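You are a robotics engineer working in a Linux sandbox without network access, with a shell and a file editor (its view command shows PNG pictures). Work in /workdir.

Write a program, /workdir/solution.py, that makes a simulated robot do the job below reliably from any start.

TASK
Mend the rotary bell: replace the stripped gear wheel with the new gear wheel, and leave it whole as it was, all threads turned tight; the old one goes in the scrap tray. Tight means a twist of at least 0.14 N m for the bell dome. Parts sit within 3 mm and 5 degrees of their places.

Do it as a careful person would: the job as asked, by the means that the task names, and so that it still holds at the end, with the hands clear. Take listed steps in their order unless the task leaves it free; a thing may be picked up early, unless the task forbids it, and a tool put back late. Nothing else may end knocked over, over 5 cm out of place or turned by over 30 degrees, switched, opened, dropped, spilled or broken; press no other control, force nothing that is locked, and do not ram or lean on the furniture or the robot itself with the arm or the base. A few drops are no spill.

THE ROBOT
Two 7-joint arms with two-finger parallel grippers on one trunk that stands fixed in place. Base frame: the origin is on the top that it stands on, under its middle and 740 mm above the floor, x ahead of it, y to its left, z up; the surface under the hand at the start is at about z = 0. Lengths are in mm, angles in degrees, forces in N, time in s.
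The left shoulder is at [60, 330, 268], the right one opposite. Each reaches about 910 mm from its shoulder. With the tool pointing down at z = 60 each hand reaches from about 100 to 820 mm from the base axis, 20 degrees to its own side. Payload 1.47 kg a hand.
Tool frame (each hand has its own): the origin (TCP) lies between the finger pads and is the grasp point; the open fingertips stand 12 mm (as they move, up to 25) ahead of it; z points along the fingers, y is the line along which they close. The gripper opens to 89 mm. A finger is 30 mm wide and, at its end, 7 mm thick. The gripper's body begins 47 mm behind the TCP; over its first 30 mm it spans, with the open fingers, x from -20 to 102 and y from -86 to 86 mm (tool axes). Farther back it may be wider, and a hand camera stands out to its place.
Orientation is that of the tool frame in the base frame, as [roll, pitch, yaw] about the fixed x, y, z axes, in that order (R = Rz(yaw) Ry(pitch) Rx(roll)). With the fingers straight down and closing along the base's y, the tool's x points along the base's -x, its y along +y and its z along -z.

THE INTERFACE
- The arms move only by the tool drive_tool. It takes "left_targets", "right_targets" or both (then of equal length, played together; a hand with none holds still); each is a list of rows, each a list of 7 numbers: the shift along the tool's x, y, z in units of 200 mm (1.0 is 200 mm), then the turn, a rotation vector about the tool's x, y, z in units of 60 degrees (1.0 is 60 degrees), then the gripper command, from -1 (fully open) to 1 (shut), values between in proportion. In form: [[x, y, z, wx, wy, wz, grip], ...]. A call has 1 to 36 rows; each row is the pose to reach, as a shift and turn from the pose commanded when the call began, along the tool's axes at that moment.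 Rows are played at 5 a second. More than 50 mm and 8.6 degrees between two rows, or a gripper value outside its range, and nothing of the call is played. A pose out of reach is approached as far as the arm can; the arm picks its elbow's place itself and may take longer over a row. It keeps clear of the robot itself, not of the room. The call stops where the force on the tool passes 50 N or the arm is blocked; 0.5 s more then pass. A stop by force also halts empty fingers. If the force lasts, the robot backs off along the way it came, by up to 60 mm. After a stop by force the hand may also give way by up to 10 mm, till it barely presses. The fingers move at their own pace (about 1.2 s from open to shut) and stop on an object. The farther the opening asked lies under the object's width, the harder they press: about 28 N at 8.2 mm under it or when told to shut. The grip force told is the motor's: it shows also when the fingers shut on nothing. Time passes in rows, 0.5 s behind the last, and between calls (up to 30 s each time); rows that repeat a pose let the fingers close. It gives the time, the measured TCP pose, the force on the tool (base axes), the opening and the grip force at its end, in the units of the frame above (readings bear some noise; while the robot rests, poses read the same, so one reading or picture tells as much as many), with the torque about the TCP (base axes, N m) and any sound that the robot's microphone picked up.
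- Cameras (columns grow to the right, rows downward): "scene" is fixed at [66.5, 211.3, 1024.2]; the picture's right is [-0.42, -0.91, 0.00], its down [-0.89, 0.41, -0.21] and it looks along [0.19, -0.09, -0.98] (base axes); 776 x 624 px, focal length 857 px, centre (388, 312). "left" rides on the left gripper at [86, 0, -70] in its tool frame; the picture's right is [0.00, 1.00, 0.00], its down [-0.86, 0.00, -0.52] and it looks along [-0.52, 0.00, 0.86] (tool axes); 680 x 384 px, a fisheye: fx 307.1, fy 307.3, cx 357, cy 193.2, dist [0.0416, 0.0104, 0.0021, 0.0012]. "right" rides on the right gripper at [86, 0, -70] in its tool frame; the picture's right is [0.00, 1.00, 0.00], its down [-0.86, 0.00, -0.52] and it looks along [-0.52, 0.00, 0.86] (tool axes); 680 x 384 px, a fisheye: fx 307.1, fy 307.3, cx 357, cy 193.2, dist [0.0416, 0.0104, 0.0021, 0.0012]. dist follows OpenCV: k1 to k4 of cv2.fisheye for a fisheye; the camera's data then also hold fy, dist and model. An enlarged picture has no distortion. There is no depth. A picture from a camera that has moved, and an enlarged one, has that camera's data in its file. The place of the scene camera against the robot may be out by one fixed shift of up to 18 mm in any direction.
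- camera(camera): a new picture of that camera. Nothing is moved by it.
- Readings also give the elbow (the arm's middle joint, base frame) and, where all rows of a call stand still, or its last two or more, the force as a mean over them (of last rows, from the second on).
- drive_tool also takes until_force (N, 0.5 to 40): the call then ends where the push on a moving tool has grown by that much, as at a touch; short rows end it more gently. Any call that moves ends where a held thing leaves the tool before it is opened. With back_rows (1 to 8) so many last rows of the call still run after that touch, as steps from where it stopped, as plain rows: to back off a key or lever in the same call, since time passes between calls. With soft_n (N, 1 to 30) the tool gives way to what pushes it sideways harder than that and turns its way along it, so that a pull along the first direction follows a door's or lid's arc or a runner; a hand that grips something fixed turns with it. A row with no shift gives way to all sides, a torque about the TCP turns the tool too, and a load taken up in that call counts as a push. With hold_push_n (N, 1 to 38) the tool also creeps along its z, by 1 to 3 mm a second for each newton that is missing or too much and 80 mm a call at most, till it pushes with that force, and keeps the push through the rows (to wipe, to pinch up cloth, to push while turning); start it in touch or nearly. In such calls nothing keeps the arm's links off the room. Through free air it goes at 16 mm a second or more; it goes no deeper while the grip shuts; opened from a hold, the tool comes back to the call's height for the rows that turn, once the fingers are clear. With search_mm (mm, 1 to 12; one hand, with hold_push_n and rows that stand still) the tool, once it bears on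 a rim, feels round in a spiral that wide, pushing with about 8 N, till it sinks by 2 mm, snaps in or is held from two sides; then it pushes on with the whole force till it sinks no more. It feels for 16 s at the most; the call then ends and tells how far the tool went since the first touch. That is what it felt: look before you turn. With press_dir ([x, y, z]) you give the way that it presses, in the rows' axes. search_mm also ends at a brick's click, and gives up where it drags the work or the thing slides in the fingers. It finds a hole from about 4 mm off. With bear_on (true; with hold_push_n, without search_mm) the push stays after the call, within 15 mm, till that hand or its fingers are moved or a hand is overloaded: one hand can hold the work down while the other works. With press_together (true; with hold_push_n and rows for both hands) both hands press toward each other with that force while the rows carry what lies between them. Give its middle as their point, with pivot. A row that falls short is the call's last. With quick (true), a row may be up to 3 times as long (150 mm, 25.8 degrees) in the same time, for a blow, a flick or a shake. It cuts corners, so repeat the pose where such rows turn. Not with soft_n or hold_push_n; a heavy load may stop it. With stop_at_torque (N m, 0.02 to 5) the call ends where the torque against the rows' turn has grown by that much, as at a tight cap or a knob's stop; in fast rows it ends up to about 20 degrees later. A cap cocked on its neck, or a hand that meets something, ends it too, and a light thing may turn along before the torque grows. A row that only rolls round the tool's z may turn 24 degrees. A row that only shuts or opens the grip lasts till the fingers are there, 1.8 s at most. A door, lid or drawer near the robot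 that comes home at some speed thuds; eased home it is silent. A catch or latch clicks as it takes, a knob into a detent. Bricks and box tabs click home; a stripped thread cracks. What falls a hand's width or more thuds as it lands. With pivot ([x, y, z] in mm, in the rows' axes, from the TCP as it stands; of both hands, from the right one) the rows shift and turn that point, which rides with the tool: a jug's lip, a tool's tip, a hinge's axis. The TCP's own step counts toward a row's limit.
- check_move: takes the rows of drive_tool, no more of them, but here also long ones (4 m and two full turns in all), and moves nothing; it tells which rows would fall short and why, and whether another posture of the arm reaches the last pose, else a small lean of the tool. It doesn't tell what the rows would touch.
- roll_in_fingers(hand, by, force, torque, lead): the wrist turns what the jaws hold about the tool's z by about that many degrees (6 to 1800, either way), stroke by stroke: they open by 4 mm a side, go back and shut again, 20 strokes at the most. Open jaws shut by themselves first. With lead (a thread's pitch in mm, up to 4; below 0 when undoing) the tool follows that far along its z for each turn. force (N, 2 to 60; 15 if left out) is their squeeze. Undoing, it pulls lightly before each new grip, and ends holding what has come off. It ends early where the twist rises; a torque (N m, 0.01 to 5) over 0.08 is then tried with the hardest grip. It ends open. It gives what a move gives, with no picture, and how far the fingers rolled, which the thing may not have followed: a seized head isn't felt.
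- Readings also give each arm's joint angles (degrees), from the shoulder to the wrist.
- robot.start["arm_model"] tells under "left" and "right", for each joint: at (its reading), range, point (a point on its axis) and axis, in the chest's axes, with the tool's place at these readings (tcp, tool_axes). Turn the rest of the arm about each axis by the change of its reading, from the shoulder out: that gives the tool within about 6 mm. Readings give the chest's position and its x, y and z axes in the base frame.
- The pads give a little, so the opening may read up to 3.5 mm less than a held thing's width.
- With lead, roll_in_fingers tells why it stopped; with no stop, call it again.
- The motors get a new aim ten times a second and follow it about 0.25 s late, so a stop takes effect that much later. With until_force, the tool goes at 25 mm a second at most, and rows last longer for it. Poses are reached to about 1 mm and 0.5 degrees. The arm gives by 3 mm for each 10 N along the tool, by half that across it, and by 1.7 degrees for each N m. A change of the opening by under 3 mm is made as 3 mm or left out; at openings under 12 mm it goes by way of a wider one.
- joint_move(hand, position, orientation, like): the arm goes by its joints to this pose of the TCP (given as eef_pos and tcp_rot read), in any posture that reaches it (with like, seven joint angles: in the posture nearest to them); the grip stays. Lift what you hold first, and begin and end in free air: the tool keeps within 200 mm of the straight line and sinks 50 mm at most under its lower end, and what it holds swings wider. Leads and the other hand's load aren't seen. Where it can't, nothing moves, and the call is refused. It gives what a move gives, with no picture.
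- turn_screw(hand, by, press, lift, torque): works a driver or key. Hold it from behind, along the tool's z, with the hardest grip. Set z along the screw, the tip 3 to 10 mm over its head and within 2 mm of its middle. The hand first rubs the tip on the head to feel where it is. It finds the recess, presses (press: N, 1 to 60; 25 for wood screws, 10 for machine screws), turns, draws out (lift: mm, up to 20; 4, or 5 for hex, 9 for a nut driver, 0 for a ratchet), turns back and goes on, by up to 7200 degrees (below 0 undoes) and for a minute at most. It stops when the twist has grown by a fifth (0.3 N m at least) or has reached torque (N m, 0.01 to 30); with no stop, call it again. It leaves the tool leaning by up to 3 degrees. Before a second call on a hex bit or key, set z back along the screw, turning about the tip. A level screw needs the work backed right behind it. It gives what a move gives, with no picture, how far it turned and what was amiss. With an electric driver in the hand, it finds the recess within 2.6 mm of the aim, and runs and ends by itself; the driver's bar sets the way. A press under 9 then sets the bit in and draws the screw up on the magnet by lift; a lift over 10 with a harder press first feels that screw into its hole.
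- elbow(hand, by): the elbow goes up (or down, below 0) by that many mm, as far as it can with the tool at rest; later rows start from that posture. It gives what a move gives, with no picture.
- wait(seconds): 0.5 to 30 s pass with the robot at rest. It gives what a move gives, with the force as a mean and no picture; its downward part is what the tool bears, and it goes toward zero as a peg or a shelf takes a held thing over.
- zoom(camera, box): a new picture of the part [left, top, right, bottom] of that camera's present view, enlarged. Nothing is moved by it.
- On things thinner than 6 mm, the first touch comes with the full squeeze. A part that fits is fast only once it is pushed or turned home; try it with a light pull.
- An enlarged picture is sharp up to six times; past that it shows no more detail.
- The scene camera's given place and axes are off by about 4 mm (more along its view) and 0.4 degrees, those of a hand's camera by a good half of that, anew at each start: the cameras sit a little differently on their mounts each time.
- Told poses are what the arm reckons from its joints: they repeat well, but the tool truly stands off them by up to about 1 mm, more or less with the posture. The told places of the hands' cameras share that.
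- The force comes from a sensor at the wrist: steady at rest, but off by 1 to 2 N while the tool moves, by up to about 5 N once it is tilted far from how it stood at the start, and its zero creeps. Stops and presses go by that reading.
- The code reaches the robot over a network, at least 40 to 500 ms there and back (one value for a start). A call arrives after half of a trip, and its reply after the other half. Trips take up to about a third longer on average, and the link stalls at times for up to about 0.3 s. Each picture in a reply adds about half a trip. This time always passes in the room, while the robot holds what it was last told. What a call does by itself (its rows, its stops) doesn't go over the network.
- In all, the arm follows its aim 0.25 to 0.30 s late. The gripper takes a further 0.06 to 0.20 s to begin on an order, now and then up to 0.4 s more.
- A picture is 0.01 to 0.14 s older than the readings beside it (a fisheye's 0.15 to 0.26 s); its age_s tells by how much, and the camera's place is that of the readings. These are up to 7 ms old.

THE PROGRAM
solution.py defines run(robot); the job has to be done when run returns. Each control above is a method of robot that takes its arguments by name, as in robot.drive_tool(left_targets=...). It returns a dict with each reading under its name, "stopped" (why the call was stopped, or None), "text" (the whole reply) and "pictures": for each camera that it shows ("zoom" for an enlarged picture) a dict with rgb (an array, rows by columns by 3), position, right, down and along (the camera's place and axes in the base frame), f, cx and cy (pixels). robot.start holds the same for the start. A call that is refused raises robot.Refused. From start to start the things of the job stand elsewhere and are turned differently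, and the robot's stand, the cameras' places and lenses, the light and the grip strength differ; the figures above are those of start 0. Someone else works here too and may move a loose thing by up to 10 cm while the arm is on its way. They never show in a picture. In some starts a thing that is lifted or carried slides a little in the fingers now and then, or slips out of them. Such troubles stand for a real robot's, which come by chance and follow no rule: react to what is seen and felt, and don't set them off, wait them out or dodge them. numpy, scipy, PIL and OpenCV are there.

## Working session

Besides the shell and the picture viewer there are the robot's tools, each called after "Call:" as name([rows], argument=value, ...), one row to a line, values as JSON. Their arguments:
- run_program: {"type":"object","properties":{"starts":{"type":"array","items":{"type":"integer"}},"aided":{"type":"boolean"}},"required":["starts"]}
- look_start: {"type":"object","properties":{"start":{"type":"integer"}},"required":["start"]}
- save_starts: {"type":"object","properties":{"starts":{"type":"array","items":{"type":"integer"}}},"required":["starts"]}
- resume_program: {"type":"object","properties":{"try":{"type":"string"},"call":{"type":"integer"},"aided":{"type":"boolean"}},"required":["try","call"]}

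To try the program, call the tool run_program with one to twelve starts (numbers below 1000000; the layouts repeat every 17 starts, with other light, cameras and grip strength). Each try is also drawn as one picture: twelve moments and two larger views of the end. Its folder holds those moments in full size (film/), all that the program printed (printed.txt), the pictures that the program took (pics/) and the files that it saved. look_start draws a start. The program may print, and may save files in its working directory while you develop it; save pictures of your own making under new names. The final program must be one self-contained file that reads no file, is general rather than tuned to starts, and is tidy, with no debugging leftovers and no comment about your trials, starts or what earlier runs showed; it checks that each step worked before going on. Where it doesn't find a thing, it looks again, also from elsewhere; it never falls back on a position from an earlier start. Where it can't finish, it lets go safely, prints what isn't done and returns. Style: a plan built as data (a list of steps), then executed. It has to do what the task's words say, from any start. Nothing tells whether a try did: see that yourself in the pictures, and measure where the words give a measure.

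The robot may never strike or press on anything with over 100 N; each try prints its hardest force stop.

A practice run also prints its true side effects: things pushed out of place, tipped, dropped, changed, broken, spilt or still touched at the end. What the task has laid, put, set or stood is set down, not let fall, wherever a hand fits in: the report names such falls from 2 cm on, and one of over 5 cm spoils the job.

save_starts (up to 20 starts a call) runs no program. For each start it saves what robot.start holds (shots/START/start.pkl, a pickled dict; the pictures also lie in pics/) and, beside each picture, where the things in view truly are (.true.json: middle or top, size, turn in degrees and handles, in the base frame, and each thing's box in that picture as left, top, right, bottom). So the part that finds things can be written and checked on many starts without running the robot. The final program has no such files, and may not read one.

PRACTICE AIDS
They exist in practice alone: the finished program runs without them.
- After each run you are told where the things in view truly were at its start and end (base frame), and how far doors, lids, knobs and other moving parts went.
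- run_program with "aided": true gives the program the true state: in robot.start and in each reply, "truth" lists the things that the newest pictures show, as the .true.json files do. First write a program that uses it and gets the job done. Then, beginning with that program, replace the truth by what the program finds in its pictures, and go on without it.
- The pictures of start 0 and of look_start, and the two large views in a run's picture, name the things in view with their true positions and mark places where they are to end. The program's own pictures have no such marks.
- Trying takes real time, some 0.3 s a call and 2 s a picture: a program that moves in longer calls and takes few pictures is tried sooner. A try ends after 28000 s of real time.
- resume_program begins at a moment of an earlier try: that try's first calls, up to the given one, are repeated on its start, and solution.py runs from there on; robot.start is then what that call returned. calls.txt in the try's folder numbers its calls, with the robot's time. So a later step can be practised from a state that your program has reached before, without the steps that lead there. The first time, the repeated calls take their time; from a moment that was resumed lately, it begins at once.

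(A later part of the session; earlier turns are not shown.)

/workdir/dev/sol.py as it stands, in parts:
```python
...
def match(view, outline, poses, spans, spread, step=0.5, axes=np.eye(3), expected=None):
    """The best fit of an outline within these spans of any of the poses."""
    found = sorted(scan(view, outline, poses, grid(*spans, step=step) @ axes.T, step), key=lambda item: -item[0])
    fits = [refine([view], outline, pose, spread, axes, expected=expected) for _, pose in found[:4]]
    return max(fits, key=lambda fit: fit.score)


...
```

View /workdir/runs/020_start1/film.png

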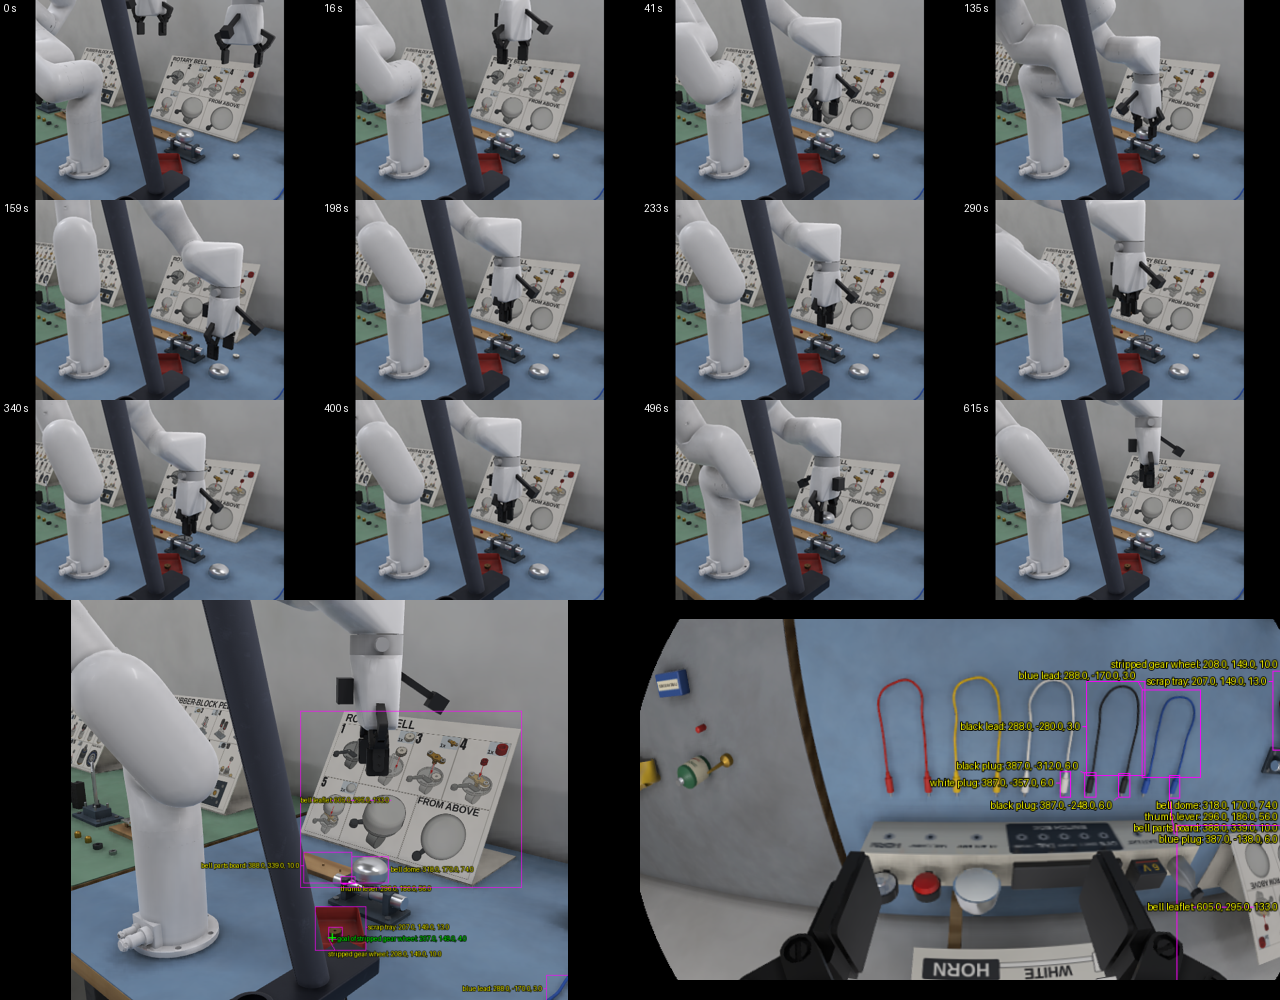

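```bash
cd /workdir; cat > dev/lg.sh <<'EOF'
#!/bin/bash
# lg.sh RUN FROM TO : compact log of calls FROM..TO
awk -v a=$2 -v b=$3 '{ if (match($0,/^\[[0-9]+/)) n=substr($0,2,RLENGTH-1)+0; if (n>=a && n<=b) print }' /workdir/runs/$1/log.txt | grep -v "TRUTH" | sed -E 's/"(left|right) joints allow[^"]*",? ?//; s/\[\]$//; s/ t=[0-9.]+\]/]/; s/>move>drive/>mv/; s/set_down>//; s/rot \[[^]]*, ([-0-9.]+)\]/yaw \1/; s/close_view zoom/z/; s/ +/ /g' | grep -v '>z$' | cut -c1-${4:-200}
EOF
chmod +x dev/lg.sh; dev/lg.sh 020_start1 122 317
```

```text
[122] lower>mv 2 pos [388.4, 383.2, 57.8] yaw -89.8 F [-0.3, 0.2, -0.3] Tz 0.0 op 16.1 25.4 
[123] lower>drive 13 {'until_force': 3.5} pos [388.3, 382.2, 46.5] yaw -89.8 F [-0.2, 0.3, 0.2] Tz 0.01 op 16.1 24.6 ['stopped in row 12 (left hand): the force on the tool changed by as much as was as
[124] grip 1 pos [388.3, 382.2, 46.5] yaw -89.8 F [-0.2, 0.3, -0.2] Tz 0.0 op 28.1 0.0 
[125] mv 4 pos [388.4, 382.5, 58.5] yaw -89.8 F [0.0, 0.2, -0.1] Tz 0.0 op 28.1 0.1 
[126] mv 4 pos [388.2, 384.2, 82.4] yaw -89.8 F [0.0, 0.2, -0.3] Tz 0.01 op 28.1 0.1 
[127] FIT sight_on_seat striker_outline [388.35 383.48 9.2 ] yaw -89.5 tilt 0.6 score 0.91
[127] STATE cal [-0.62 -1.71 -0.31] [-0.22 0.22 0.27] bell [318.1 169.31 0. ] yaw -89.7 tilt 0.0 board [388.28 338.91 -0.47] yaw 90.1 tilt 0.0 tray [208. 146. 0.] yaw 45.0 tilt 0.0
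[127] ===== measure the gear's pin
[128] measure_pin>grip 1 pos [388.2, 384.1, 82.3] yaw -89.8 F [0.0, 0.3, -0.2] Tz 0.0 op 40.1 0.0 
[129] measure_pin>travel>mv 4 pos [388.2, 384.1, 142.0] yaw -89.8 F [0.0, 0.2, -0.2] Tz 0.0 op 40.1 0.1 
[130] measure_pin>travel>mv 9 pos [318.3, 154.1, 125.2] yaw -89.8 F [-0.3, 0.1, -0.4] Tz 0.01 op 40.1 0.1 
[131] FIT sight_bell base_outline [318.12 169.38 0. ] yaw -89.7 tilt 0.0 score 0.78
[132] FIT sight gear_outline [318.16 154.69 54.62] yaw -90.0 tilt 0.0 score 0.59
[132] STATE cal [-0.62 -1.71 -0.31] [-0.22 0.22 0.27] bell [318.12 169.38 0. ] yaw -89.7 tilt 0.0 board [388.28 338.91 -0.47] yaw 90.1 tilt 0.0 tray [208. 146. 0.] yaw 45.0 tilt 0.0
[132] ===== put the stripped gear wheel in the scrap tray
[133] pick_up>grip 1 pos [318.4, 154.4, 125.2] yaw -89.8 F [-0.4, 0.1, -0.4] Tz 0.01 op 30.7 0.0 
[134] pick_up>travel>mv 2 pos [318.3, 154.6, 142.8] yaw -89.8 F [-0.1, 0.3, -0.3] Tz -0.01 op 30.7 0.0 
[135] pick_up>travel>mv 3 pos [318.1, 154.4, 141.8] yaw -89.8 F [0.0, 0.2, -0.3] Tz 0.0 op 30.7 0.1 
[136] pick_up>mv 3 pos [318.0, 154.9, 120.9] yaw -89.3 F [-0.1, -0.1, -0.1] Tz 0.01 op 30.7 0.1 
[137] FIT sight gear_outline [318.39 154.93 54.52] yaw -90.0 tilt 0.0 score 0.57
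[138] pick_up>mv 5 {'until_force': 5} pos [318.1, 155.2, 90.7] yaw -89.8 F [-0.3, 0.1, -0.3] Tz 0.0 op 30.7 0.1 
[139] pick_up>mv 3 {'until_force': 4} pos [318.9, 154.3, 85.4] yaw -89.8 F [0.0, 0.2, -0.2] Tz 0.01 op 30.7 0.0 
[140] pick_up>centre_on>drive 2 pos [318.2, 155.2, 85.3] yaw -89.7 F [-0.3, 0.3, -0.2] Tz 0.01 op 30.7 0.0 
[141] pick_up>grip 1 pos [318.2, 155.1, 85.4] yaw -89.7 F [-0.2, 0.2, 0.1] Tz 0.01 op 19.7 24.3 
[142] pick_up>mv 8 pos [318.8, 155.0, 104.5] yaw -89.7 F [-0.1, 0.2, -0.3] Tz 0.01 op 19.7 24.4 
[143] find_tray>travel>mv 3 pos [318.2, 155.6, 141.7] yaw -89.7 F [-0.1, 0.4, -0.4] Tz 0.0 op 19.7 24.4 
[144] find_tray>travel>mv 5 pos [220.3, 156.1, 190.4] yaw -89.7 F [0.0, 0.3, -0.1] Tz 0.0 op 19.7 24.4 
[145] find_seat>find_tray>wide_view camera
[146] find_seat>best_yaw>reaches check every row is in reach
[147] find_seat>travel>mv 4 pos [318.7, 168.8, 189.9] yaw -89.7 F [-0.3, 0.4, -0.3] Tz 0.0 op 19.7 24.7 
[148] find_seat>travel>swing 3 pos [318.7, 169.1, 189.7] yaw -135.1 F [-0.1, 0.2, -0.3] Tz 0.0 op 19.7 24.3 
[149] find_seat>travel>mv 6 pos [208.1, 149.1, 142.1] yaw -134.9 F [-0.1, 0.3, -0.2] Tz 0.0 op 19.7 24.6 
[150] FIT sight_in_hand gear_outline [207.7 148.18 111.67] yaw -135.4 tilt 0.9 score 0.60
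[150] GRASP stripped gear wheel [ 0. 0. 30.7] -> [ 0.06 -0.19 30.78] lean [-0. -0.]
[151] lower>mv 9 {'until_force': 6} pos [207.2, 147.9, 48.0] yaw -134.9 F [-0.3, 0.3, 0.0] Tz 0.0 op 19.7 24.7 
[152] lower>drive 14 {'until_force': 3.5} pos [208.2, 148.2, 34.2] yaw -134.9 F [-0.1, 0.2, 0.1] Tz 0.0 op 19.7 24.5 ['stopped in row 13 (left hand): the force on the tool changed by as much as was as
[153] grip 1 pos [208.2, 148.2, 34.1] yaw -134.9 F [-0.2, 0.2, 0.0] Tz 0.0 op 30.7 0.1 
[154] mv 4 pos [208.0, 148.3, 45.9] yaw -134.9 F [-0.2, 0.2, -0.3] Tz 0.0 op 30.7 0.0 
[155] mv 4 pos [208.0, 148.2, 70.6] yaw -134.8 F [0.0, 0.2, -0.2] Tz -0.01 op 30.7 0.1 
[156] FIT sight_on_seat gear_outline [207.85 147.6 3.69] yaw -135.1 tilt 0.2 score 0.65
[156] STATE cal [-0.62 -1.71 -0.31] [-0.22 0.22 0.27] bell [318.12 169.38 0. ] yaw -89.7 tilt 0.0 board [388.28 338.91 -0.47] yaw 90.1 tilt 0.0 tray [208. 148. 0.] yaw 43.0 tilt 0.0
[156] ===== fit the new gear wheel
[157] pick_up>grip 1 pos [207.9, 148.2, 70.5] yaw -134.8 F [0.0, 0.2, -0.2] Tz 0.0 op 30.7 0.0 
[158] pick_up>grasp_yaw>best_yaw>reaches check every row is in reach
[159] pick_up>travel>mv 5 pos [208.0, 147.6, 141.8] yaw -134.8 F [-0.1, 0.2, -0.1] Tz 0.0 op 30.7 0.0 
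[160] pick_up>travel>mv 4 pos [318.8, 168.8, 141.4] yaw -134.9 F [-0.1, 0.2, -0.2] Tz 0.0 op 30.7 0.1 
[161] pick_up>travel>swing 3 pos [318.5, 168.8, 141.5] yaw -90.1 F [-0.4, 0.1, 0.0] Tz -0.01 op 30.7 0.1 
[162] pick_up>travel>mv 7 pos [408.6, 31.9, 141.9] yaw -90.3 F [-0.2, 0.3, -0.2] Tz 0.0 op 30.7 0.1 
[163] FIT sight gear_outline [407.45 32.05 0.42] yaw -7.4 tilt 0.0 score 0.95
[164] pick_up>mv 6 pos [407.1, 32.2, 65.9] yaw -90.3 F [-0.3, 0.1, -0.1] Tz -0.01 op 30.7 0.1 
[165] FIT sight gear_outline [407.59 32.05 0.19] yaw -7.4 tilt 0.0 score 0.94
[166] pick_up>mv 5 {'until_force': 5} pos [407.4, 32.0, 37.6] yaw -89.7 F [-0.1, 0.1, -0.1] Tz 0.0 op 30.7 0.1 
[167] pick_up>mv 4 {'until_force': 4} pos [408.3, 32.1, 31.0] yaw -90.1 F [-0.1, 0.1, 0.0] Tz 0.0 op 30.7 0.1 
[168] pick_up>centre_on>drive 2 pos [408.1, 32.2, 30.9] yaw -90.1 F [-0.1, 0.1, 0.1] Tz 0.0 op 30.7 0.0 
[169] pick_up>centre_on>drive 2 pos [408.1, 32.2, 30.9] yaw -90.1 F [-0.2, 0.1, 0.1] Tz 0.0 op 30.7 0.0 
[170] pick_up>centre_on>drive 2 pos [407.1, 31.5, 30.7] yaw -90.1 F [-0.2, 0.3, 0.0] Tz 0.0 op 30.7 0.1 
[171] pick_up>grip 1 pos [406.8, 32.5, 30.8] yaw -89.8 F [-0.3, 0.2, 0.1] Tz 0.01 op 19.2 24.3 
[172] pick_up>mv 4 pos [407.3, 32.2, 39.1] yaw -89.8 F [-0.4, 0.2, -0.3] Tz 0.0 op 19.2 24.3 
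[173] find_seat>travel>mv 7 pos [407.2, 31.6, 142.2] yaw -89.8 F [-0.1, 0.2, -0.4] Tz -0.01 op 19.2 24.7 
[174] find_seat>travel>mv 6 pos [318.0, 155.2, 141.8] yaw -89.8 F [-0.3, -0.1, -0.1] Tz -0.01 op 19.2 24.9 
[175] FIT sight_bell base_outline [318.13 169.23 0. ] yaw -89.7 tilt 0.0 score 0.77
[176] FIT sight_in_hand gear_outline [318.03 155.37 110.54] yaw -6.2 tilt 0.2 score 0.67
[176] GRASP new gear wheel [ 0. 0. 30.7] -> [-0.97 -0.11 31.29] lean [-0. 0.]
[177] lower>mv 4 {'until_force': 6} pos [318.0, 153.3, 107.2] yaw -90.3 F [-0.2, 0.3, -0.1] Tz 0.0 op 19.2 24.6 
[178] lower>mv 3 pos [317.7, 153.1, 103.5] yaw -90.8 F [-0.2, 0.2, 0.1] Tz 0.0 op 19.2 24.5 
[179] lower>mv 2 pos [318.1, 152.9, 100.4] yaw -90.8 F [0.0, 0.2, 0.0] Tz 0.0 op 19.2 24.1 
[180] lower>mv 2 pos [318.1, 154.4, 98.4] yaw -90.8 F [-0.2, 0.1, -0.1] Tz 0.01 op 19.2 24.6 
[181] lower>centre_on>drive 2 pos [318.7, 153.8, 99.1] yaw -90.3 F [-0.3, 0.1, -0.2] Tz 0.01 op 19.2 23.9 
[182] lower>centre_on>drive 2 pos [318.0, 152.9, 99.2] yaw -90.3 F [-0.3, 0.1, -0.3] Tz 0.0 op 19.2 23.9 
[183] lower>centre_on>drive 2 pos [317.2, 153.8, 99.3] yaw -90.8 F [-0.1, 0.2, -0.3] Tz 0.01 op 19.2 23.8 
[184] lower>drive 13 {'until_force': 3.5} pos [318.1, 154.0, 95.0] yaw -90.8 F [0.0, 0.2, -0.1] Tz 0.0 op 19.2 24.1 ['stopped in row 5 (left hand): the force on the tool changed by as much as was aske
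[185] lower>press>drive 4 pos [318.0, 153.8, 94.0] yaw -90.8 F [0.0, 0.3, 0.0] Tz 0.0 op 19.2 24.9 
[186] lower>press>drive 4 pos [318.0, 154.0, 92.9] yaw -90.8 F [0.0, 0.1, -0.1] Tz 0.0 op 19.2 24.4 
[187] lower>press>drive 2 pos [318.1, 154.0, 93.0] yaw -90.8 F [-0.1, 0.2, 0.0] Tz 0.0 op 19.2 23.9 
[188] lower>drive 9 {'until_force': 3.5} pos [318.6, 154.0, 85.9] yaw -90.8 F [0.0, 0.1, 0.1] Tz 0.01 op 19.2 24.1 ['stopped in row 9 (left hand): the force on the tool changed by as much as was asked
[189] grip 1 pos [318.5, 153.9, 85.8] yaw -90.8 F [-0.1, 0.1, -0.2] Tz 0.01 op 31.2 0.2 
[190] mv 4 pos [318.2, 153.7, 97.5] yaw -90.8 F [-0.1, 0.2, -0.2] Tz 0.0 op 31.2 0.0 
[191] mv 4 pos [318.2, 154.8, 120.7] yaw -90.8 F [0.0, 0.0, -0.2] Tz 0.0 op 31.2 0.1 
[192] FIT sight_on_seat gear_outline [318.01 154.09 54.99] yaw -6.9 tilt 0.2 score 0.85
[192] STATE cal [-0.62 -1.71 -0.31] [-0.22 0.22 0.27] bell [318.13 169.23 0. ] yaw -89.7 tilt 0.0 board [388.28 338.91 -0.47] yaw 90.1 tilt 0.0 tray [208. 148. 0.] yaw 43.0 tilt 0.0
[192] ===== put the striker back
[193] pick_up>grip 1 pos [318.2, 154.8, 120.6] yaw -90.8 F [0.0, 0.1, -0.2] Tz -0.01 op 28.1 0.0 
[194] pick_up>travel>mv 3 pos [318.2, 154.7, 142.5] yaw -90.8 F [-0.2, 0.1, -0.1] Tz -0.01 op 28.1 0.1 
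[195] pick_up>travel>mv 8 pos [387.8, 383.6, 142.8] yaw -89.5 F [-0.1, 0.4, -0.1] Tz 0.0 op 28.1 0.0 
[196] FIT sight striker_outline [388.19 382.75 9.76] yaw -89.5 tilt 0.0 score 0.90
[197] pick_up>mv 5 pos [388.8, 383.1, 83.1] yaw -89.5 F [-0.2, 0.3, 0.0] Tz 0.0 op 28.1 0.0 
[198] FIT sight striker_outline [388.54 382.86 10.03] yaw -89.5 tilt 0.0 score 0.90
[199] pick_up>mv 5 {'until_force': 5} pos [388.5, 382.8, 52.8] yaw -89.5 F [-0.1, 0.3, 0.1] Tz 0.01 op 28.1 0.0 
[200] pick_up>mv 4 {'until_force': 4} pos [388.4, 383.1, 46.2] yaw -89.4 F [-0.3, 0.3, 0.1] Tz 0.0 op 28.1 0.0 
[201] pick_up>grip 1 pos [388.6, 383.2, 46.2] yaw -89.4 F [-0.2, 0.1, 0.1] Tz 0.0 op 16.1 23.4 
[202] pick_up>mv 8 pos [388.6, 382.6, 64.4] yaw -89.4 F [-0.2, 0.3, -0.3] Tz -0.01 op 16.1 24.3 
[203] find_seat>travel>mv 5 pos [388.7, 382.8, 142.5] yaw -89.4 F [-0.2, 0.1, -0.1] Tz -0.01 op 16.1 23.4 
[204] find_seat>travel>mv 8 pos [317.4, 168.9, 140.9] yaw -89.6 F [-0.2, 0.2, -0.2] Tz 0.0 op 16.1 23.4 
[205] FIT sight_bell base_outline [318.27 169.48 0. ] yaw -89.7 tilt 0.0 score 0.67
[206] FIT sight_in_hand striker_outline [317.71 170.23 103.78] yaw -89.7 tilt 1.1 score 0.85
[206] GRASP striker [ 0. 0. 36.5] -> [ 0.52 -0.1 35.45] lean [ 0. -0.]
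[207] lower>mv 2 {'until_force': 6} pos [317.8, 170.4, 130.1] yaw -90.1 F [-0.2, 0.3, -0.3] Tz 0.01 op 16.1 23.7 
[208] lower>mv 3 pos [318.3, 170.1, 126.4] yaw -90.1 F [-0.1, 0.2, -0.1] Tz 0.01 op 16.1 24.0 
[209] lower>mv 2 pos [318.7, 170.0, 123.1] yaw -89.6 F [-0.2, 0.2, -0.2] Tz 0.01 op 16.1 23.7 
[210] lower>mv 2 pos [318.4, 170.2, 122.0] yaw -89.6 F [-0.1, 0.2, -0.1] Tz 0.0 op 16.1 24.1 
[211] lower>drive 28 {'until_force': 3.5} pos [318.2, 169.7, 91.6] yaw -89.6 F [-0.2, 0.1, 1.0] Tz 0.01 op 16.1 23.7 ['stopped in row 27 (left hand): the force on the tool changed by as much as was as
[212] grip 1 pos [318.1, 169.7, 91.5] yaw -89.6 F [-0.1, 0.0, 0.2] Tz 0.0 op 28.1 0.1 
[213] mv 4 pos [318.0, 170.1, 103.0] yaw -89.6 F [-0.3, 0.0, 0.1] Tz -0.01 op 28.1 0.1 
[214] mv 4 pos [317.3, 169.1, 128.6] yaw -90.1 F [-0.3, -0.1, 0.2] Tz 0.01 op 28.1 0.1 
[215] FIT sight_on_seat striker_outline [318.32 169.89 55.01] yaw -89.7 tilt 0.4 score 0.87
[215] STATE cal [-0.62 -1.71 -0.31] [-0.22 0.22 0.27] bell [318.27 169.48 0. ] yaw -89.7 tilt 0.0 board [388.28 338.91 -0.47] yaw 90.1 tilt 0.0 tray [208. 148. 0.] yaw 43.0 tilt 0.0
[215] ===== put the collar back
[216] pick_up>grip 1 pos [317.2, 169.2, 128.6] yaw -90.1 F [-0.3, -0.1, 0.0] Tz 0.01 op 24.7 0.0 
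[217] pick_up>travel>mv 2 pos [317.5, 168.8, 142.2] yaw -90.1 F [-0.3, 0.0, 0.2] Tz 0.0 op 24.7 0.0 
[218] pick_up>travel>mv 7 pos [388.3, 329.9, 141.7] yaw -89.7 F [-0.4, 0.0, 0.0] Tz 0.01 op 24.7 0.0 
[219] FIT sight collar_outline [387.8 328.41 9.73] yaw -89.6 tilt 0.0 score 0.84
[220] pick_up>mv 5 pos [387.1, 328.7, 73.0] yaw -89.8 F [-0.4, 0.0, 0.2] Tz 0.02 op 24.7 0.1 
[221] FIT sight collar_outline [387.97 329.1 9.73] yaw -89.6 tilt 0.0 score 0.83
[222] pick_up>mv 5 {'until_force': 5} pos [387.9, 328.7, 42.3] yaw -89.8 F [-0.1, 0.0, 0.0] Tz 0.01 op 24.7 0.0 
[223] pick_up>mv 3 {'until_force': 4} pos [388.2, 328.8, 36.6] yaw -89.6 F [-0.1, -0.1, 0.2] Tz 0.01 op 24.7 0.1 
[224] pick_up>grip 1 pos [388.1, 328.7, 36.5] yaw -89.6 F [-0.1, -0.1, 0.2] Tz 0.01 op 12.0 24.9 
[225] pick_up>mv 6 pos [388.1, 329.0, 49.9] yaw -89.6 F [-0.1, 0.1, 0.1] Tz 0.0 op 12.0 25.4 
[226] find_seat>travel>mv 6 pos [388.5, 328.9, 142.4] yaw -89.6 F [0.0, 0.0, 0.0] Tz 0.0 op 12.0 25.7 
[227] find_seat>travel>mv 7 pos [318.9, 169.6, 142.2] yaw -89.6 F [-0.1, 0.1, 0.0] Tz 0.0 op 12.0 25.4 
[228] FIT sight_bell base_outline [318.08 169.42 0. ] yaw -89.7 tilt 0.0 score 0.71
[229] FIT sight_in_hand collar_outline [318.66 170.66 114.46] yaw -89.5 tilt 0.8 score 0.88
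[229] GRASP retaining collar [ 0. 0. 26.8] -> [-1.27 -0.14 27.69] lean [ 0. -0.]
[230] lower>mv 3 {'until_force': 6} pos [317.7, 168.4, 122.6] yaw -89.6 F [-0.2, 0.3, 0.1] Tz 0.0 op 12.0 25.6 
[231] lower>mv 3 pos [317.9, 168.0, 118.1] yaw -89.6 F [-0.1, 0.1, 0.1] Tz 0.02 op 12.0 25.2 
[232] lower>mv 2 pos [317.9, 168.0, 116.2] yaw -89.6 F [-0.2, 0.2, -0.1] Tz 0.01 op 12.0 25.9 
[233] lower>mv 2 pos [318.3, 168.7, 113.9] yaw -89.6 F [-0.2, 0.0, 0.1] Tz 0.01 op 12.0 25.1 
[234] lower>centre_on>drive 2 pos [317.8, 168.2, 114.1] yaw -89.6 F [-0.2, 0.0, 0.3] Tz 0.0 op 12.0 25.1 
[235] lower>drive 15 {'until_force': 3.5} pos [317.8, 168.2, 110.6] yaw -89.6 F [0.2, 0.5, 0.4] Tz 0.01 op 12.0 25.0 ['stopped in row 5 (left hand): the force on the tool changed by as much as was ask
[236] lower>press>drive 4 pos [317.9, 168.2, 110.5] yaw -89.6 F [-0.7, 1.1, 2.8] Tz 0.02 op 12.0 25.5 
[237] lower>press>drive 4 pos [318.3, 168.4, 110.0] yaw -89.6 F [-2.1, 1.8, 5.6] Tz 0.02 op 12.0 25.2 
[238] lower>press>drive 5 pos [318.2, 168.4, 109.9] yaw -89.6 F [-1.3, 3.2, 9.5] Tz 0.0 op 12.0 25.4 
[239] lower>press>drive 5 pos [318.1, 168.5, 109.9] yaw -89.6 F [-1.0, 2.1, 10.7] Tz 0.01 op 12.0 25.6 
[240] lower>press>drive 5 pos [317.8, 168.9, 104.7] yaw -89.6 F [3.7, -0.5, 1.7] Tz 0.0 op 12.0 25.8 
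[241] lower>press>drive 2 pos [318.0, 168.8, 104.7] yaw -89.6 F [0.7, -0.4, 0.2] Tz 0.0 op 12.0 25.4 
[242] lower>drive 8 {'until_force': 3.5} pos [318.5, 168.8, 99.2] yaw -89.6 F [-0.4, 0.0, 0.6] Tz 0.0 op 12.0 25.4 ['stopped in row 7 (left hand): the force on the tool changed by as much as was asked
[243] grip 1 pos [318.5, 168.8, 99.2] yaw -89.6 F [-0.3, 0.0, 0.1] Tz 0.0 op 25.9 0.1 
[244] mv 4 pos [318.3, 169.0, 111.2] yaw -89.6 F [-0.1, 0.0, 0.1] Tz 0.01 op 25.9 0.0 
[245] mv 4 pos [318.1, 169.0, 134.4] yaw -89.6 F [-0.2, 0.1, 0.0] Tz 0.0 op 25.9 0.0 
[246] FIT sight_on_seat collar_outline [318.33 169.28 71.73] yaw -89.5 tilt 0.6 score 0.83
[246] STATE cal [-0.62 -1.71 -0.31] [-0.22 0.22 0.27] bell [318.08 169.42 0. ] yaw -89.7 tilt 0.0 board [388.28 338.91 -0.47] yaw 90.1 tilt 0.0 tray [208. 148. 0.] yaw 43.0 tilt 0.0
[246] ===== snap the collar home
[247] snap_collar>grip 1 pos [318.0, 169.1, 134.1] yaw -89.6 F [-0.1, 0.1, 0.0] Tz 0.0 op 16.1 0.0 
[248] snap_collar>travel>mv 3 pos [317.7, 169.5, 123.4] yaw -89.6 F [0.0, 0.1, 0.2] Tz 0.01 op 16.1 0.0 
[249] snap_collar>mv 5 {'until_force': 4} pos [318.3, 168.9, 109.1] yaw -90.1 F [-0.2, 0.0, 0.0] Tz 0.01 op 16.1 0.2 
[250] snap_collar>centre_on>drive 2 pos [318.4, 169.0, 109.2] yaw -89.6 F [-0.3, 0.2, 0.2] Tz 0.01 op 16.1 0.1 
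[251] snap_collar>centre_on>drive 2 pos [317.7, 170.0, 109.2] yaw -89.6 F [-0.2, 0.0, 0.0] Tz 0.01 op 16.1 0.1 
[252] snap_collar>centre_on>drive 2 pos [318.3, 169.1, 109.1] yaw -89.6 F [-0.2, 0.0, 0.1] Tz 0.01 op 16.1 0.1 
[253] snap_collar>grip 1 pos [318.3, 169.1, 109.0] yaw -89.6 F [-0.1, 0.1, 0.0] Tz 0.01 op 6.0 0.0 
[254] snap_collar>drive 8 {'until_force': 3} pos [317.8, 169.6, 105.8] yaw -89.6 F [-0.3, 0.2, 0.8] Tz 0.0 op 6.0 0.0 ['stopped in row 6 (left hand): the force on the tool changed by as much as was as
[255] snap_collar>press>drive 4 pos [318.0, 169.5, 105.8] yaw -89.6 F [-0.5, 0.4, 3.0] Tz 0.0 op 6.0 0.0 
[256] snap_collar>press>drive 4 pos [318.1, 169.4, 105.6] yaw -89.6 F [-2.9, 2.0, 8.3] Tz 0.0 op 6.5 0.5 
[257] snap_collar>press>drive 5 pos [318.1, 169.5, 105.6] yaw -89.6 F [-2.8, 0.8, 9.8] Tz 0.01 op 6.5 0.4 
[258] snap_collar>press>drive 5 pos [318.1, 169.4, 105.4] yaw -89.6 F [-2.8, 4.1, 14.4] Tz 0.01 op 6.5 1.5 
[259] snap_collar>press>drive 5 pos [317.8, 169.5, 105.4] yaw -89.6 F [-1.4, 1.3, 14.6] Tz 0.01 op 6.0 0.0 
[260] snap_collar>press>drive 5 pos [317.8, 169.6, 105.4] yaw -89.6 F [-1.3, 0.3, 16.2] Tz 0.01 op 6.0 0.1 
[261] snap_collar>press>drive 5 pos [317.7, 169.8, 104.3] yaw -89.7 F [-2.1, -0.7, 17.7] Tz 0.0 op 6.5 0.4 ['heard: snap']
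[262] snap_collar>press>drive 5 pos [317.9, 169.7, 104.7] yaw -89.7 F [-0.1, 0.0, 0.8] Tz 0.01 op 6.0 0.1 
[263] snap_collar>grip 1 pos [317.8, 169.8, 104.6] yaw -89.7 F [-0.1, 0.0, 0.1] Tz 0.01 op 19.9 0.1 
[264] snap_collar>mv 7 pos [318.1, 169.2, 128.9] yaw -89.7 F [-0.2, 0.0, 0.1] Tz -0.01 op 19.9 0.2 
[265] FIT sight_on_seat collar_outline [318.33 169.42 71.05] yaw -89.7 tilt 0.4 score 0.77
[265] STATE cal [-0.62 -1.71 -0.31] [-0.22 0.22 0.27] bell [318.08 169.42 0. ] yaw -89.7 tilt 0.0 board [388.28 338.91 -0.47] yaw 90.1 tilt 0.0 tray [208. 148. 0.] yaw 43.0 tilt 0.0
[265] ===== start the dome on its thread
[266] pick_up>grip 1 pos [318.0, 169.3, 128.7] yaw -90.0 F [0.2, 0.0, 0.1] Tz 0.0 op 75.6 0.1 
[267] pick_up>grasp_yaw>best_yaw>reaches check every row is in reach
[268] pick_up>travel>mv 2 pos [318.3, 168.9, 142.2] yaw -90.1 F [-0.1, 0.1, 0.1] Tz -0.01 op 75.6 0.1 
[269] pick_up>travel>mv 6 pos [286.3, 23.9, 141.7] yaw -90.1 F [-0.2, 0.1, 0.1] Tz 0.0 op 75.6 0.1 
[270] FIT sight dome_outline [286.37 23.63 0.12] yaw -0.1 tilt 0.0 score 0.55
[271] pick_up>mv 5 pos [286.7, 24.0, 82.8] yaw -90.0 F [-0.2, -0.1, 0.3] Tz 0.01 op 75.6 0.1 
[272] FIT sight dome_outline [286.5 23.39 0.39] yaw -0.1 tilt 0.0 score 0.61
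[273] pick_up>mv 8 {'until_force': 5} pos [286.1, 23.3, 30.6] yaw -90.1 F [-0.1, 0.0, 0.3] Tz 0.0 op 75.6 0.0 
[274] pick_up>mv 4 {'until_force': 4} pos [286.1, 22.5, 25.1] yaw -90.1 F [0.0, -0.5, 0.4] Tz 0.0 op 75.6 0.0 
[275] pick_up>centre_on>drive 2 pos [286.9, 23.4, 24.6] yaw -90.0 F [0.1, 0.1, 0.0] Tz 0.0 op 75.6 0.0 
[276] pick_up>grip 1 pos [286.9, 23.4, 24.8] yaw -90.1 F [-0.1, 0.3, 0.5] Tz 0.01 op 58.1 26.4 
[277] pick_up>mv 4 pos [286.7, 23.7, 32.0] yaw -90.0 F [0.0, -0.1, -0.2] Tz -0.01 op 58.1 26.9 
[278] find_seat>travel>mv 7 pos [286.8, 23.4, 142.0] yaw -90.0 F [0.0, -0.2, -0.1] Tz 0.0 op 58.1 26.8 
[279] find_seat>travel>mv 5 pos [316.8, 169.8, 141.8] yaw -90.0 F [-0.2, 0.0, -0.3] Tz 0.01 op 58.1 26.5 
[280] find_seat>travel>swing 9 pos [317.2, 169.5, 142.6] yaw 80.0 F [-0.1, 0.0, 0.0] Tz 0.0 op 58.1 27.5 
[281] find_seat>travel>swing 1 pos [317.2, 169.6, 142.1] yaw 90.0 F [0.4, -0.1, -0.2] Tz 0.0 op 58.1 26.7 
[282] find_seat>travel>mv 3 pos [318.1, 169.3, 175.1] yaw 90.1 F [-0.1, -0.2, -0.5] Tz -0.01 op 58.1 27.0 
[283] FIT sight_bell base_outline [318.26 169.27 0. ] yaw -89.7 tilt 0.0 score 0.69
[284] FIT sight_in_hand dome_outline [317.7 168.3 150.35] yaw 180.0 tilt 1.7 score 0.73
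[284] GRASP bell dome [ 0. 0. 24.] -> [-0.14 -0.09 24.4 ] lean [0. 0.]
[285] lower>mv 8 {'until_force': 6} pos [318.1, 169.4, 99.0] yaw 90.1 F [-0.1, 0.1, -0.3] Tz 0.01 op 58.1 26.9 
[286] lower>mv 3 pos [318.5, 169.2, 95.9] yaw 90.1 F [0.1, 0.1, -0.3] Tz 0.01 op 58.1 26.9 
[287] lower>mv 2 pos [318.2, 169.8, 92.4] yaw 90.1 F [0.2, 0.1, -0.2] Tz 0.0 op 58.1 27.2 
[288] lower>mv 2 pos [318.8, 169.2, 91.3] yaw 90.1 F [0.1, 0.2, -0.2] Tz 0.01 op 58.1 26.6 
[289] lower>centre_on>drive 2 pos [318.0, 169.8, 91.1] yaw 90.1 F [-0.1, 0.0, -0.2] Tz 0.0 op 58.1 27.8 
[290] lower>centre_on>drive 2 pos [318.0, 169.8, 91.1] yaw 90.1 F [0.0, 0.1, -0.3] Tz 0.01 op 58.1 27.1 
[291] lower>centre_on>drive 2 pos [318.8, 168.9, 90.9] yaw 90.1 F [0.0, 0.1, -0.4] Tz 0.0 op 58.1 27.2 
[292] lower>drive 9 {'until_force': 3.5} pos [318.3, 169.0, 86.8] yaw 90.1 F [-0.3, 0.2, 0.3] Tz -0.01 op 58.1 27.0 ['stopped in row 6 (left hand): the force on the tool changed by as much as was aske
[293] start_thread>drive 2 pos [318.3, 169.0, 86.8] yaw 90.0 F [-3.6, -0.9, 3.6] Tz 0.01 op 58.1 26.9 
[294] start_thread 15 {'stop_at_torque': 0.12} pos [318.1, 170.0, 86.6] yaw -29.6 F [-2.9, 3.2, 4.3] Tz 0.02 op 58.1 27.0 
[295] start_thread 15 {'stop_at_torque': 0.12} pos [318.6, 169.9, 86.3] yaw -149.6 F [1.3, 3.4, 2.7] Tz 0.02 op 58.1 26.5 
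[296] start_thread>drive 8 pos [318.6, 169.9, 86.3] yaw -149.6 F [4.7, 1.3, -5.2] Tz 0.02 op 58.1 26.5 
[297] start_thread>drive 6 pos [318.5, 169.9, 86.3] yaw -149.7 F [0.1, 0.6, 0.4] Tz -0.02 op 58.1 26.0 
[298] grip 1 pos [317.9, 169.1, 86.3] yaw -150.2 F [0.1, 0.3, 0.2] Tz 0.0 op 75.1 0.0 
[299] mv 4 pos [318.1, 170.0, 98.2] yaw -150.2 F [-0.1, 0.2, 0.4] Tz 0.0 op 75.1 0.1 
[300] mv 5 pos [318.3, 169.4, 143.6] yaw -149.7 F [0.2, 0.2, 0.1] Tz 0.0 op 75.1 0.2 
[301] FIT sight_on_seat dome_outline [317.9 169.58 61.35] yaw 180.0 tilt 1.5 score 0.71
[301] STATE cal [-0.62 -1.71 -0.31] [-0.22 0.22 0.27] bell [318.26 169.27 0. ] yaw -89.7 tilt 0.0 board [388.28 338.91 -0.47] yaw 90.1 tilt 0.0 tray [208. 148. 0.] yaw 43.0 tilt 0.0
[301] ===== turn the dome tight
[302] tighten_dome>grip 1 pos [318.3, 169.4, 143.4] yaw -149.7 F [0.1, 0.3, 0.1] Tz 0.0 op 75.1 0.1 
[303] tighten_dome>travel>swing 9 pos [318.5, 169.1, 142.4] yaw 20.3 F [0.1, 0.1, 0.2] Tz -0.01 op 75.1 0.2 
[304] tighten_dome>travel>mv 3 pos [318.2, 169.4, 142.7] yaw 20.0 F [0.1, 0.0, 0.3] Tz -0.01 op 75.1 0.0 
[305] tighten_dome>mv 6 {'until_force': 5} pos [317.9, 169.4, 93.4] yaw 20.0 F [0.1, 0.3, 0.2] Tz -0.01 op 75.1 0.1 
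[306] tighten_dome>mv 4 {'until_force': 4} pos [318.4, 168.7, 85.2] yaw 20.0 F [0.0, 0.2, 0.4] Tz 0.0 op 75.1 0.1 
[307] tighten_dome>centre_on>drive 2 pos [318.2, 169.1, 86.2] yaw 20.0 F [0.1, 0.3, 0.2] Tz 0.0 op 75.1 0.0 
[308] tighten_dome>centre_on>drive 2 pos [318.2, 168.9, 85.2] yaw 20.0 F [-0.1, 0.1, 0.2] Tz 0.0 op 75.1 0.1 
[309] tighten_dome>centre_on>drive 2 pos [319.1, 169.7, 86.2] yaw 20.0 F [0.1, 0.1, 0.1] Tz 0.0 op 75.1 0.1 
[310] tighten_dome>roll 0 {'hand': 'left', 'by': 1800, 'force': 30, 'lead': 0.8, 'torque': 0.2} pos [318.9, 169.1, 85.5] yaw -44.8 F [0.0, 0.1, 0.4] Tz -0.01 op 71.3 0.1 ['fingers rolled: 828.0', 'str
[311] tighten_dome>mv 2 pos [318.6, 169.3, 84.2] yaw -44.8 F [0.0, -0.1, 0.5] Tz -0.01 op 71.3 0.1 
[312] tighten_dome>grip 1 pos [318.6, 169.3, 84.3] yaw -44.8 F [-0.2, -0.1, 0.9] Tz -0.01 op 57.1 22.1 
[313] tighten_dome>drive 3 pos [318.6, 169.3, 84.3] yaw -44.9 F [-0.2, -0.4, 0.5] Tz 0.2 op 57.1 22.4 
[314] tighten_dome>grip 1 pos [318.6, 169.3, 84.3] yaw -45.4 F [-0.1, -0.2, 0.4] Tz -0.01 op 75.1 0.1 
[315] tighten_dome>mv 9 pos [317.6, 169.6, 144.4] yaw -44.9 F [0.2, 0.2, 0.5] Tz -0.01 op 75.1 0.1 
[316] FIT sight_on_seat dome_outline [318.36 169.23 59.86] yaw -89.7 tilt 1.1 score 0.72
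[316] STATE cal [-0.62 -1.71 -0.31] [-0.22 0.22 0.27] bell [318.26 169.27 0. ] yaw -89.7 tilt 0.0 board [388.28 338.91 -0.47] yaw 90.1 tilt 0.0 tray [208. 148. 0.] yaw 43.0 tilt 0.0
[316] ===== take the hand clear
[317] stand_clear>travel>mv 5 pos [318.1, 169.9, 249.7] yaw -44.9 F [0.1, 0.1, 0.1] Tz -0.01 op 75.1 0.0 
[317] STATE cal [-0.62 -1.71 -0.31] [-0.22 0.22 0.27] bell [318.26 169.27 0. ] yaw -89.7 tilt 0.0 board [388.28 338.91 -0.47] yaw 90.1 tilt 0.0 tray [208. 148. 0.] yaw 43.0 tilt 0.0
[317] PRINT The bell is mended.
```

```bash
cd /workdir; grep -n "=====" runs/020_start0/log.txt; awk '/fit the new gear wheel/{f=1} f' runs/020_start0/log.txt | sed -E 's/"(left|right) joints allow[^"]*",? ?//; s/\[\]$//; s/ t=[0-9.]+\]/]/; s/>move>drive/>mv/; s/set_down>//; s/close_view zoom/z/; s/ +/ /g' | grep -v '>z$' | cut -c1-150 | sed -n 1,75p
```

```text
1:[0 t=0] ===== take the right hand out of the way
9:[2 t=4.3] ===== find the things
35:[19 t=20.6] ===== measure the bell
45:[27 t=30.4] ===== unscrew the dome and set it aside
79:[48 t=197.5] ===== measure the opened bell
101:[63 t=213.4] ===== put the collar on its peg
146:[88 t=246.2] ===== put the striker on its peg
197:[116 t=283.9] ===== measure the gear's pin
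206:[121 t=289.2] ===== put the stripped gear wheel in the scrap tray
247:[146 t=325.9] ===== fit the new gear wheel
626:[355 t=585.3] ===== put the striker back
684:[388 t=629.4] ===== put the collar back
731:[414 t=662.9] ===== snap the collar home
755:[431 t=687.7] ===== start the dome on its thread
814:[466 t=740.5] ===== turn the dome tight
835:[482 t=822.9] ===== take the hand clear
[146] ===== fit the new gear wheel
[147] pick_up>grip 1 pos [277.6, -80.1, 70.1] rot [180.0, 0.0, -15.1] F [0.4, 0.3, -0.2] Tz 0.01 op 30.7 0.1 
[148] pick_up>grasp_yaw>best_yaw>reaches check every row is in reach
[149] pick_up>travel>mv 5 pos [277.7, -80.3, 141.4] rot [180.0, 0.0, -15.1] F [0.3, 0.3, 0.0] Tz 0.01 op 30.7 0.1 
[150] pick_up>travel>mv 7 pos [317.7, 120.1, 142.1] rot [179.9, 0.0, -15.1] F [0.3, 0.2, 0.0] Tz 0.02 op 30.7 0.1 
[151] pick_up>travel>swing 4 pos [317.6, 119.6, 141.6] rot [-179.9, 0.0, -90.2] F [0.4, 0.4, 0.0] Tz 0.01 op 30.7 0.0 
[152] pick_up>travel>mv 7 pos [192.3, 11.7, 142.2] rot [-179.9, 0.0, -89.9] F [0.2, 0.2, -0.3] Tz 0.01 op 30.7 0.0 
[153] FIT sight gear_outline [189.74 10.66 -0.33] yaw -7.1 tilt 0.0 score 0.92
[154] pick_up>mv 6 pos [189.7, 10.4, 65.2] rot [-179.9, 0.0, -89.9] F [0.5, 0.4, 0.2] Tz 0.02 op 30.7 0.1 
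[155] FIT sight gear_outline [189.29 11.08 -0.37] yaw -7.1 tilt 0.0 score 0.90
[156] pick_up>mv 5 {'until_force': 5} pos [189.1, 10.6, 36.7] rot [-179.9, 0.0, -89.9] F [0.3, 0.2, -0.3] Tz 0.02 op 30.7 0.0 
[157] pick_up>mv 4 {'until_force': 4} pos [189.3, 11.4, 30.2] rot [-179.9, 0.0, -89.9] F [0.4, 0.0, -0.1] Tz 0.02 op 30.7 0.1 
[158] pick_up>grip 1 pos [189.3, 11.3, 30.3] rot [-179.9, 0.0, -89.9] F [0.5, 0.2, 0.1] Tz 0.02 op 19.1 24.9 
[158] TRUTH new gear wheel [189.0, 12.0, 6.0] -35.0 1
[159] pick_up>mv 4 pos [189.5, 11.6, 38.4] rot [-179.9, 0.0, -89.9] F [0.6, 0.1, 0.0] Tz 0.01 op 19.1 24.8 
[159] TRUTH new gear wheel [189.0, 12.0, 14.0] -35.0 1
[160] find_seat>travel>mv 7 pos [190.1, 11.8, 142.0] rot [179.8, 0.0, -89.9] F [0.2, 0.4, -0.1] Tz 0.0 op 19.1 24.9 
[160] TRUTH new gear wheel [190.0, 12.0, 117.0] -35.0 0
[161] find_seat>travel>mv 6 pos [318.2, 105.0, 142.1] rot [-179.8, 0.1, -89.5] F [0.1, 0.6, 0.0] Tz 0.01 op 19.1 25.3 
[161] TRUTH new gear wheel [318.0, 105.0, 117.0] -34.0 1
[162] FIT sight_bell base_outline [318.14 119.3 0. ] yaw -89.6 tilt 0.0 score 0.76
[163] FIT sight_in_hand gear_outline [318.11 104.55 111.51] yaw -6.1 tilt 0.4 score 0.67
[163] GRASP new gear wheel [ 0. 0. 30.7] -> [ 0.15 0.34 30.26] lean [-0. -0.]
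[164] lower>mv 5 {'until_force': 6} pos [318.4, 104.7, 106.3] rot [179.8, -0.2, -90.5] F [0.2, 0.1, -0.4] Tz 0.02 op 19.1 25.1 
[164] TRUTH new gear wheel [318.0, 105.0, 82.0] -35.0 0
[165] lower>mv 3 pos [319.3, 104.1, 101.8] rot [-180.0, 0.2, -90.0] F [0.2, 0.1, 0.1] Tz 0.01 op 19.1 25.1 
[165] TRUTH new gear wheel [319.0, 105.0, 77.0] -35.0 1
[166] lower>mv 2 pos [318.5, 104.7, 99.8] rot [179.8, -0.2, -90.5] F [0.1, 0.2, -0.1] Tz 0.01 op 19.1 25.3 
[166] TRUTH new gear wheel [318.0, 105.0, 75.0] -35.0 0
[167] lower>mv 2 pos [318.4, 104.5, 97.7] rot [-180.0, 0.2, -90.0] F [0.6, 0.1, 0.0] Tz 0.01 op 19.1 25.1 
[167] TRUTH new gear wheel [318.0, 105.0, 73.0] -34.0 1
[168] lower>centre_on>drive 2 pos [319.5, 104.3, 97.7] rot [-180.0, 0.2, -90.5] F [0.3, 0.3, 0.0] Tz 0.01 op 19.1 25.0 
[168] TRUTH new gear wheel [319.0, 105.0, 73.0] -35.0 1
[169] lower>centre_on>drive 2 pos [318.7, 105.4, 97.4] rot [-179.9, -0.1, -90.2] F [0.2, 0.4, 0.0] Tz 0.01 op 19.1 24.5 
[169] TRUTH new gear wheel [319.0, 106.0, 73.0] -35.0 1
[170] lower>centre_on>drive 2 pos [318.3, 104.3, 98.6] rot [-179.9, -0.1, -90.3] F [0.2, 0.4, 0.2] Tz 0.01 op 19.1 24.9 
[170] TRUTH new gear wheel [318.0, 105.0, 74.0] -35.0 1
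[171] lower>drive 14 {'until_force': 3.5} pos [318.9, 104.4, 95.7] rot [-179.9, -0.1, -90.2] F [0.1, 0.6, 0.2] Tz 0.02 op 19.1 25.0 ['stopped in row 4
[171] TRUTH new gear wheel [319.0, 105.0, 71.0] -35.0 1
[172] lower>press>drive 4 pos [318.9, 104.3, 95.6] rot [-179.9, 0.0, -90.2] F [-0.8, 1.3, 2.6] Tz 0.01 op 19.1 24.8 
[173] lower>press>drive 4 pos [319.0, 104.3, 95.2] rot [-179.9, 0.0, -90.2] F [-2.5, 2.2, 7.1] Tz 0.01 op 19.1 24.7 
[173] TRUTH new gear wheel [319.0, 105.0, 70.0] -34.0 2
[174] lower>press>drive 2 pos [318.9, 104.5, 95.2] rot [-179.9, -0.1, -90.2] F [-0.2, 0.5, 0.5] Tz 0.02 op 19.1 24.3 
[175] mv 5 pos [319.5, 104.0, 105.8] rot [-179.9, -0.1, -90.2] F [0.2, 0.3, 0.2] Tz 0.01 op 19.1 24.8 
[175] TRUTH new gear wheel [319.0, 105.0, 81.0] -34.0 2
[176] FIT sight_in_hand gear_outline [319.12 104.11 75.57] yaw -6.3 tilt 1.9 score 0.69
[176] GRASP new gear wheel [ 0.15 0.34 30.26] -> [ 1.48 0.36 28.77] lean [ 0. -0.]
[177] lower>mv 2 {'until_force': 6} pos [318.8, 107.5, 104.8] rot [-179.9, -0.1, -90.8] F [0.7, 0.4, 0.0] Tz 0.01 op 19.1 24.8 
[177] TRUTH new gear wheel [319.0, 108.0, 80.0] -35.0 2
[178] lower>mv 3 pos [318.9, 107.3, 101.1] rot [-179.9, -0.1, -90.7] F [0.3, 0.1, 0.2] Tz 0.01 op 19.1 25.2 
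[178] TRUTH new gear wheel [319.0, 108.0, 76.0] -34.0 2
[179] lower>mv 2 pos [318.8, 107.3, 98.3] rot [179.6, 0.1, -90.7] F [0.1, 0.2, 0.2] Tz 0.02 op 19.1 25.5 
[179] TRUTH new gear wheel [318.0, 108.0, 74.0] -34.0 2
[180] lower>mv 2 pos [319.0, 106.9, 96.3] rot [-179.8, -0.1, -90.7] F [0.7, 0.1, 0.5] Tz 0.01 op 19.1 24.8 
[180] TRUTH new gear wheel [319.0, 107.0, 72.0] -34.0 2
[181] lower>drive 13 {'until_force': 3.5} pos [319.1, 106.6, 96.0] rot [-179.8, -0.1, -90.7] F [-0.1, 0.2, 0.6] Tz 0.01 op 19.1 24.2 ['stopped in row 
[181] TRUTH new gear wheel [319.0, 107.0, 71.0] -34.0 2
[182] lower>press>drive 4 pos [318.8, 106.3, 95.8] rot [-179.9, -0.2, -90.7] F [-0.6, -0.7, 2.3] Tz 0.01 op 19.1 24.5 
[183] lower>press>drive 4 pos [318.7, 105.7, 95.2] rot [-179.9, -0.3, -90.8] F [-2.7, -1.8, 4.8] Tz 0.01 op 19.1 24.7 
[183] TRUTH new gear wheel [318.0, 106.0, 70.0] -35.0 2
[184] lower>press>drive 5 pos [318.0, 105.7, 92.3] rot [-179.8, -0.3, -90.7] F [1.3, -2.3, 0.6] Tz 0.01 op 19.1 25.2 
[184] TRUTH new gear wheel [318.0, 106.0, 68.0] -34.0 2
[185] lower>press>drive 2 pos [318.1, 105.6, 92.2] rot [-179.8, -0.2, -90.7] F [0.7, -0.9, 0.1] Tz 0.01 op 19.1 24.5 
[185] TRUTH new gear wheel [318.0, 106.0, 67.0] -34.0 2
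[186] lower>drive 10 {'until_force': 3.5} pos [318.0, 105.4, 85.3] rot [-180.0, 0.0, -90.8] F [0.4, 0.1, 0.5] Tz 0.02 op 19.1 25.2 ['stopped in row 7 
[186] TRUTH new gear wheel [318.0, 106.0, 61.0] -34.0 2
[187] lower>press>drive 4 pos [318.2, 105.3, 85.2] rot [-180.0, 0.0, -90.8] F [0.1, 0.8, 2.7] Tz 0.02 op 19.1 25.1 
[188] lower>press>drive 4 pos [318.2, 105.2, 85.2] rot [-179.9, -0.1, -90.8] F [-0.2, 1.6, 7.0] Tz 0.01 op 19.1 24.8 
[189] lower>press>drive 2 pos [317.8, 105.3, 85.3] rot [-180.0, 0.0, -90.8] F [0.4, 0.1, 0.8] Tz 0.02 op 19.1 24.7 
[190] mv 8 pos [318.0, 105.1, 104.9] rot [-180.0, 0.0, -90.8] F [0.6, 0.0, 0.0] Tz 0.01 op 19.1 24.8 
[190] TRUTH new gear wheel [318.0, 106.0, 80.0] -34.0 2
[191] FIT sight_in_hand gear_outline [317.49 105.08 74.38] yaw -6.7 tilt 1.8 score 0.71
[191] GRASP new gear wheel [ 1.48 0.36 28.77] -> [ 1.52 0.38 28.71] lean [ 0. -0.]
[192] lower>mv 2 {'until_force': 6} pos [318.8, 104.8, 104.8] rot [-180.0, 0.0, -90.8] F [0.4, 0.0, -0.1] Tz 0.01 op 19.1 24.5 
[192] TRUTH new gear wheel [319.0, 105.0, 80.0] -34.0 2
```

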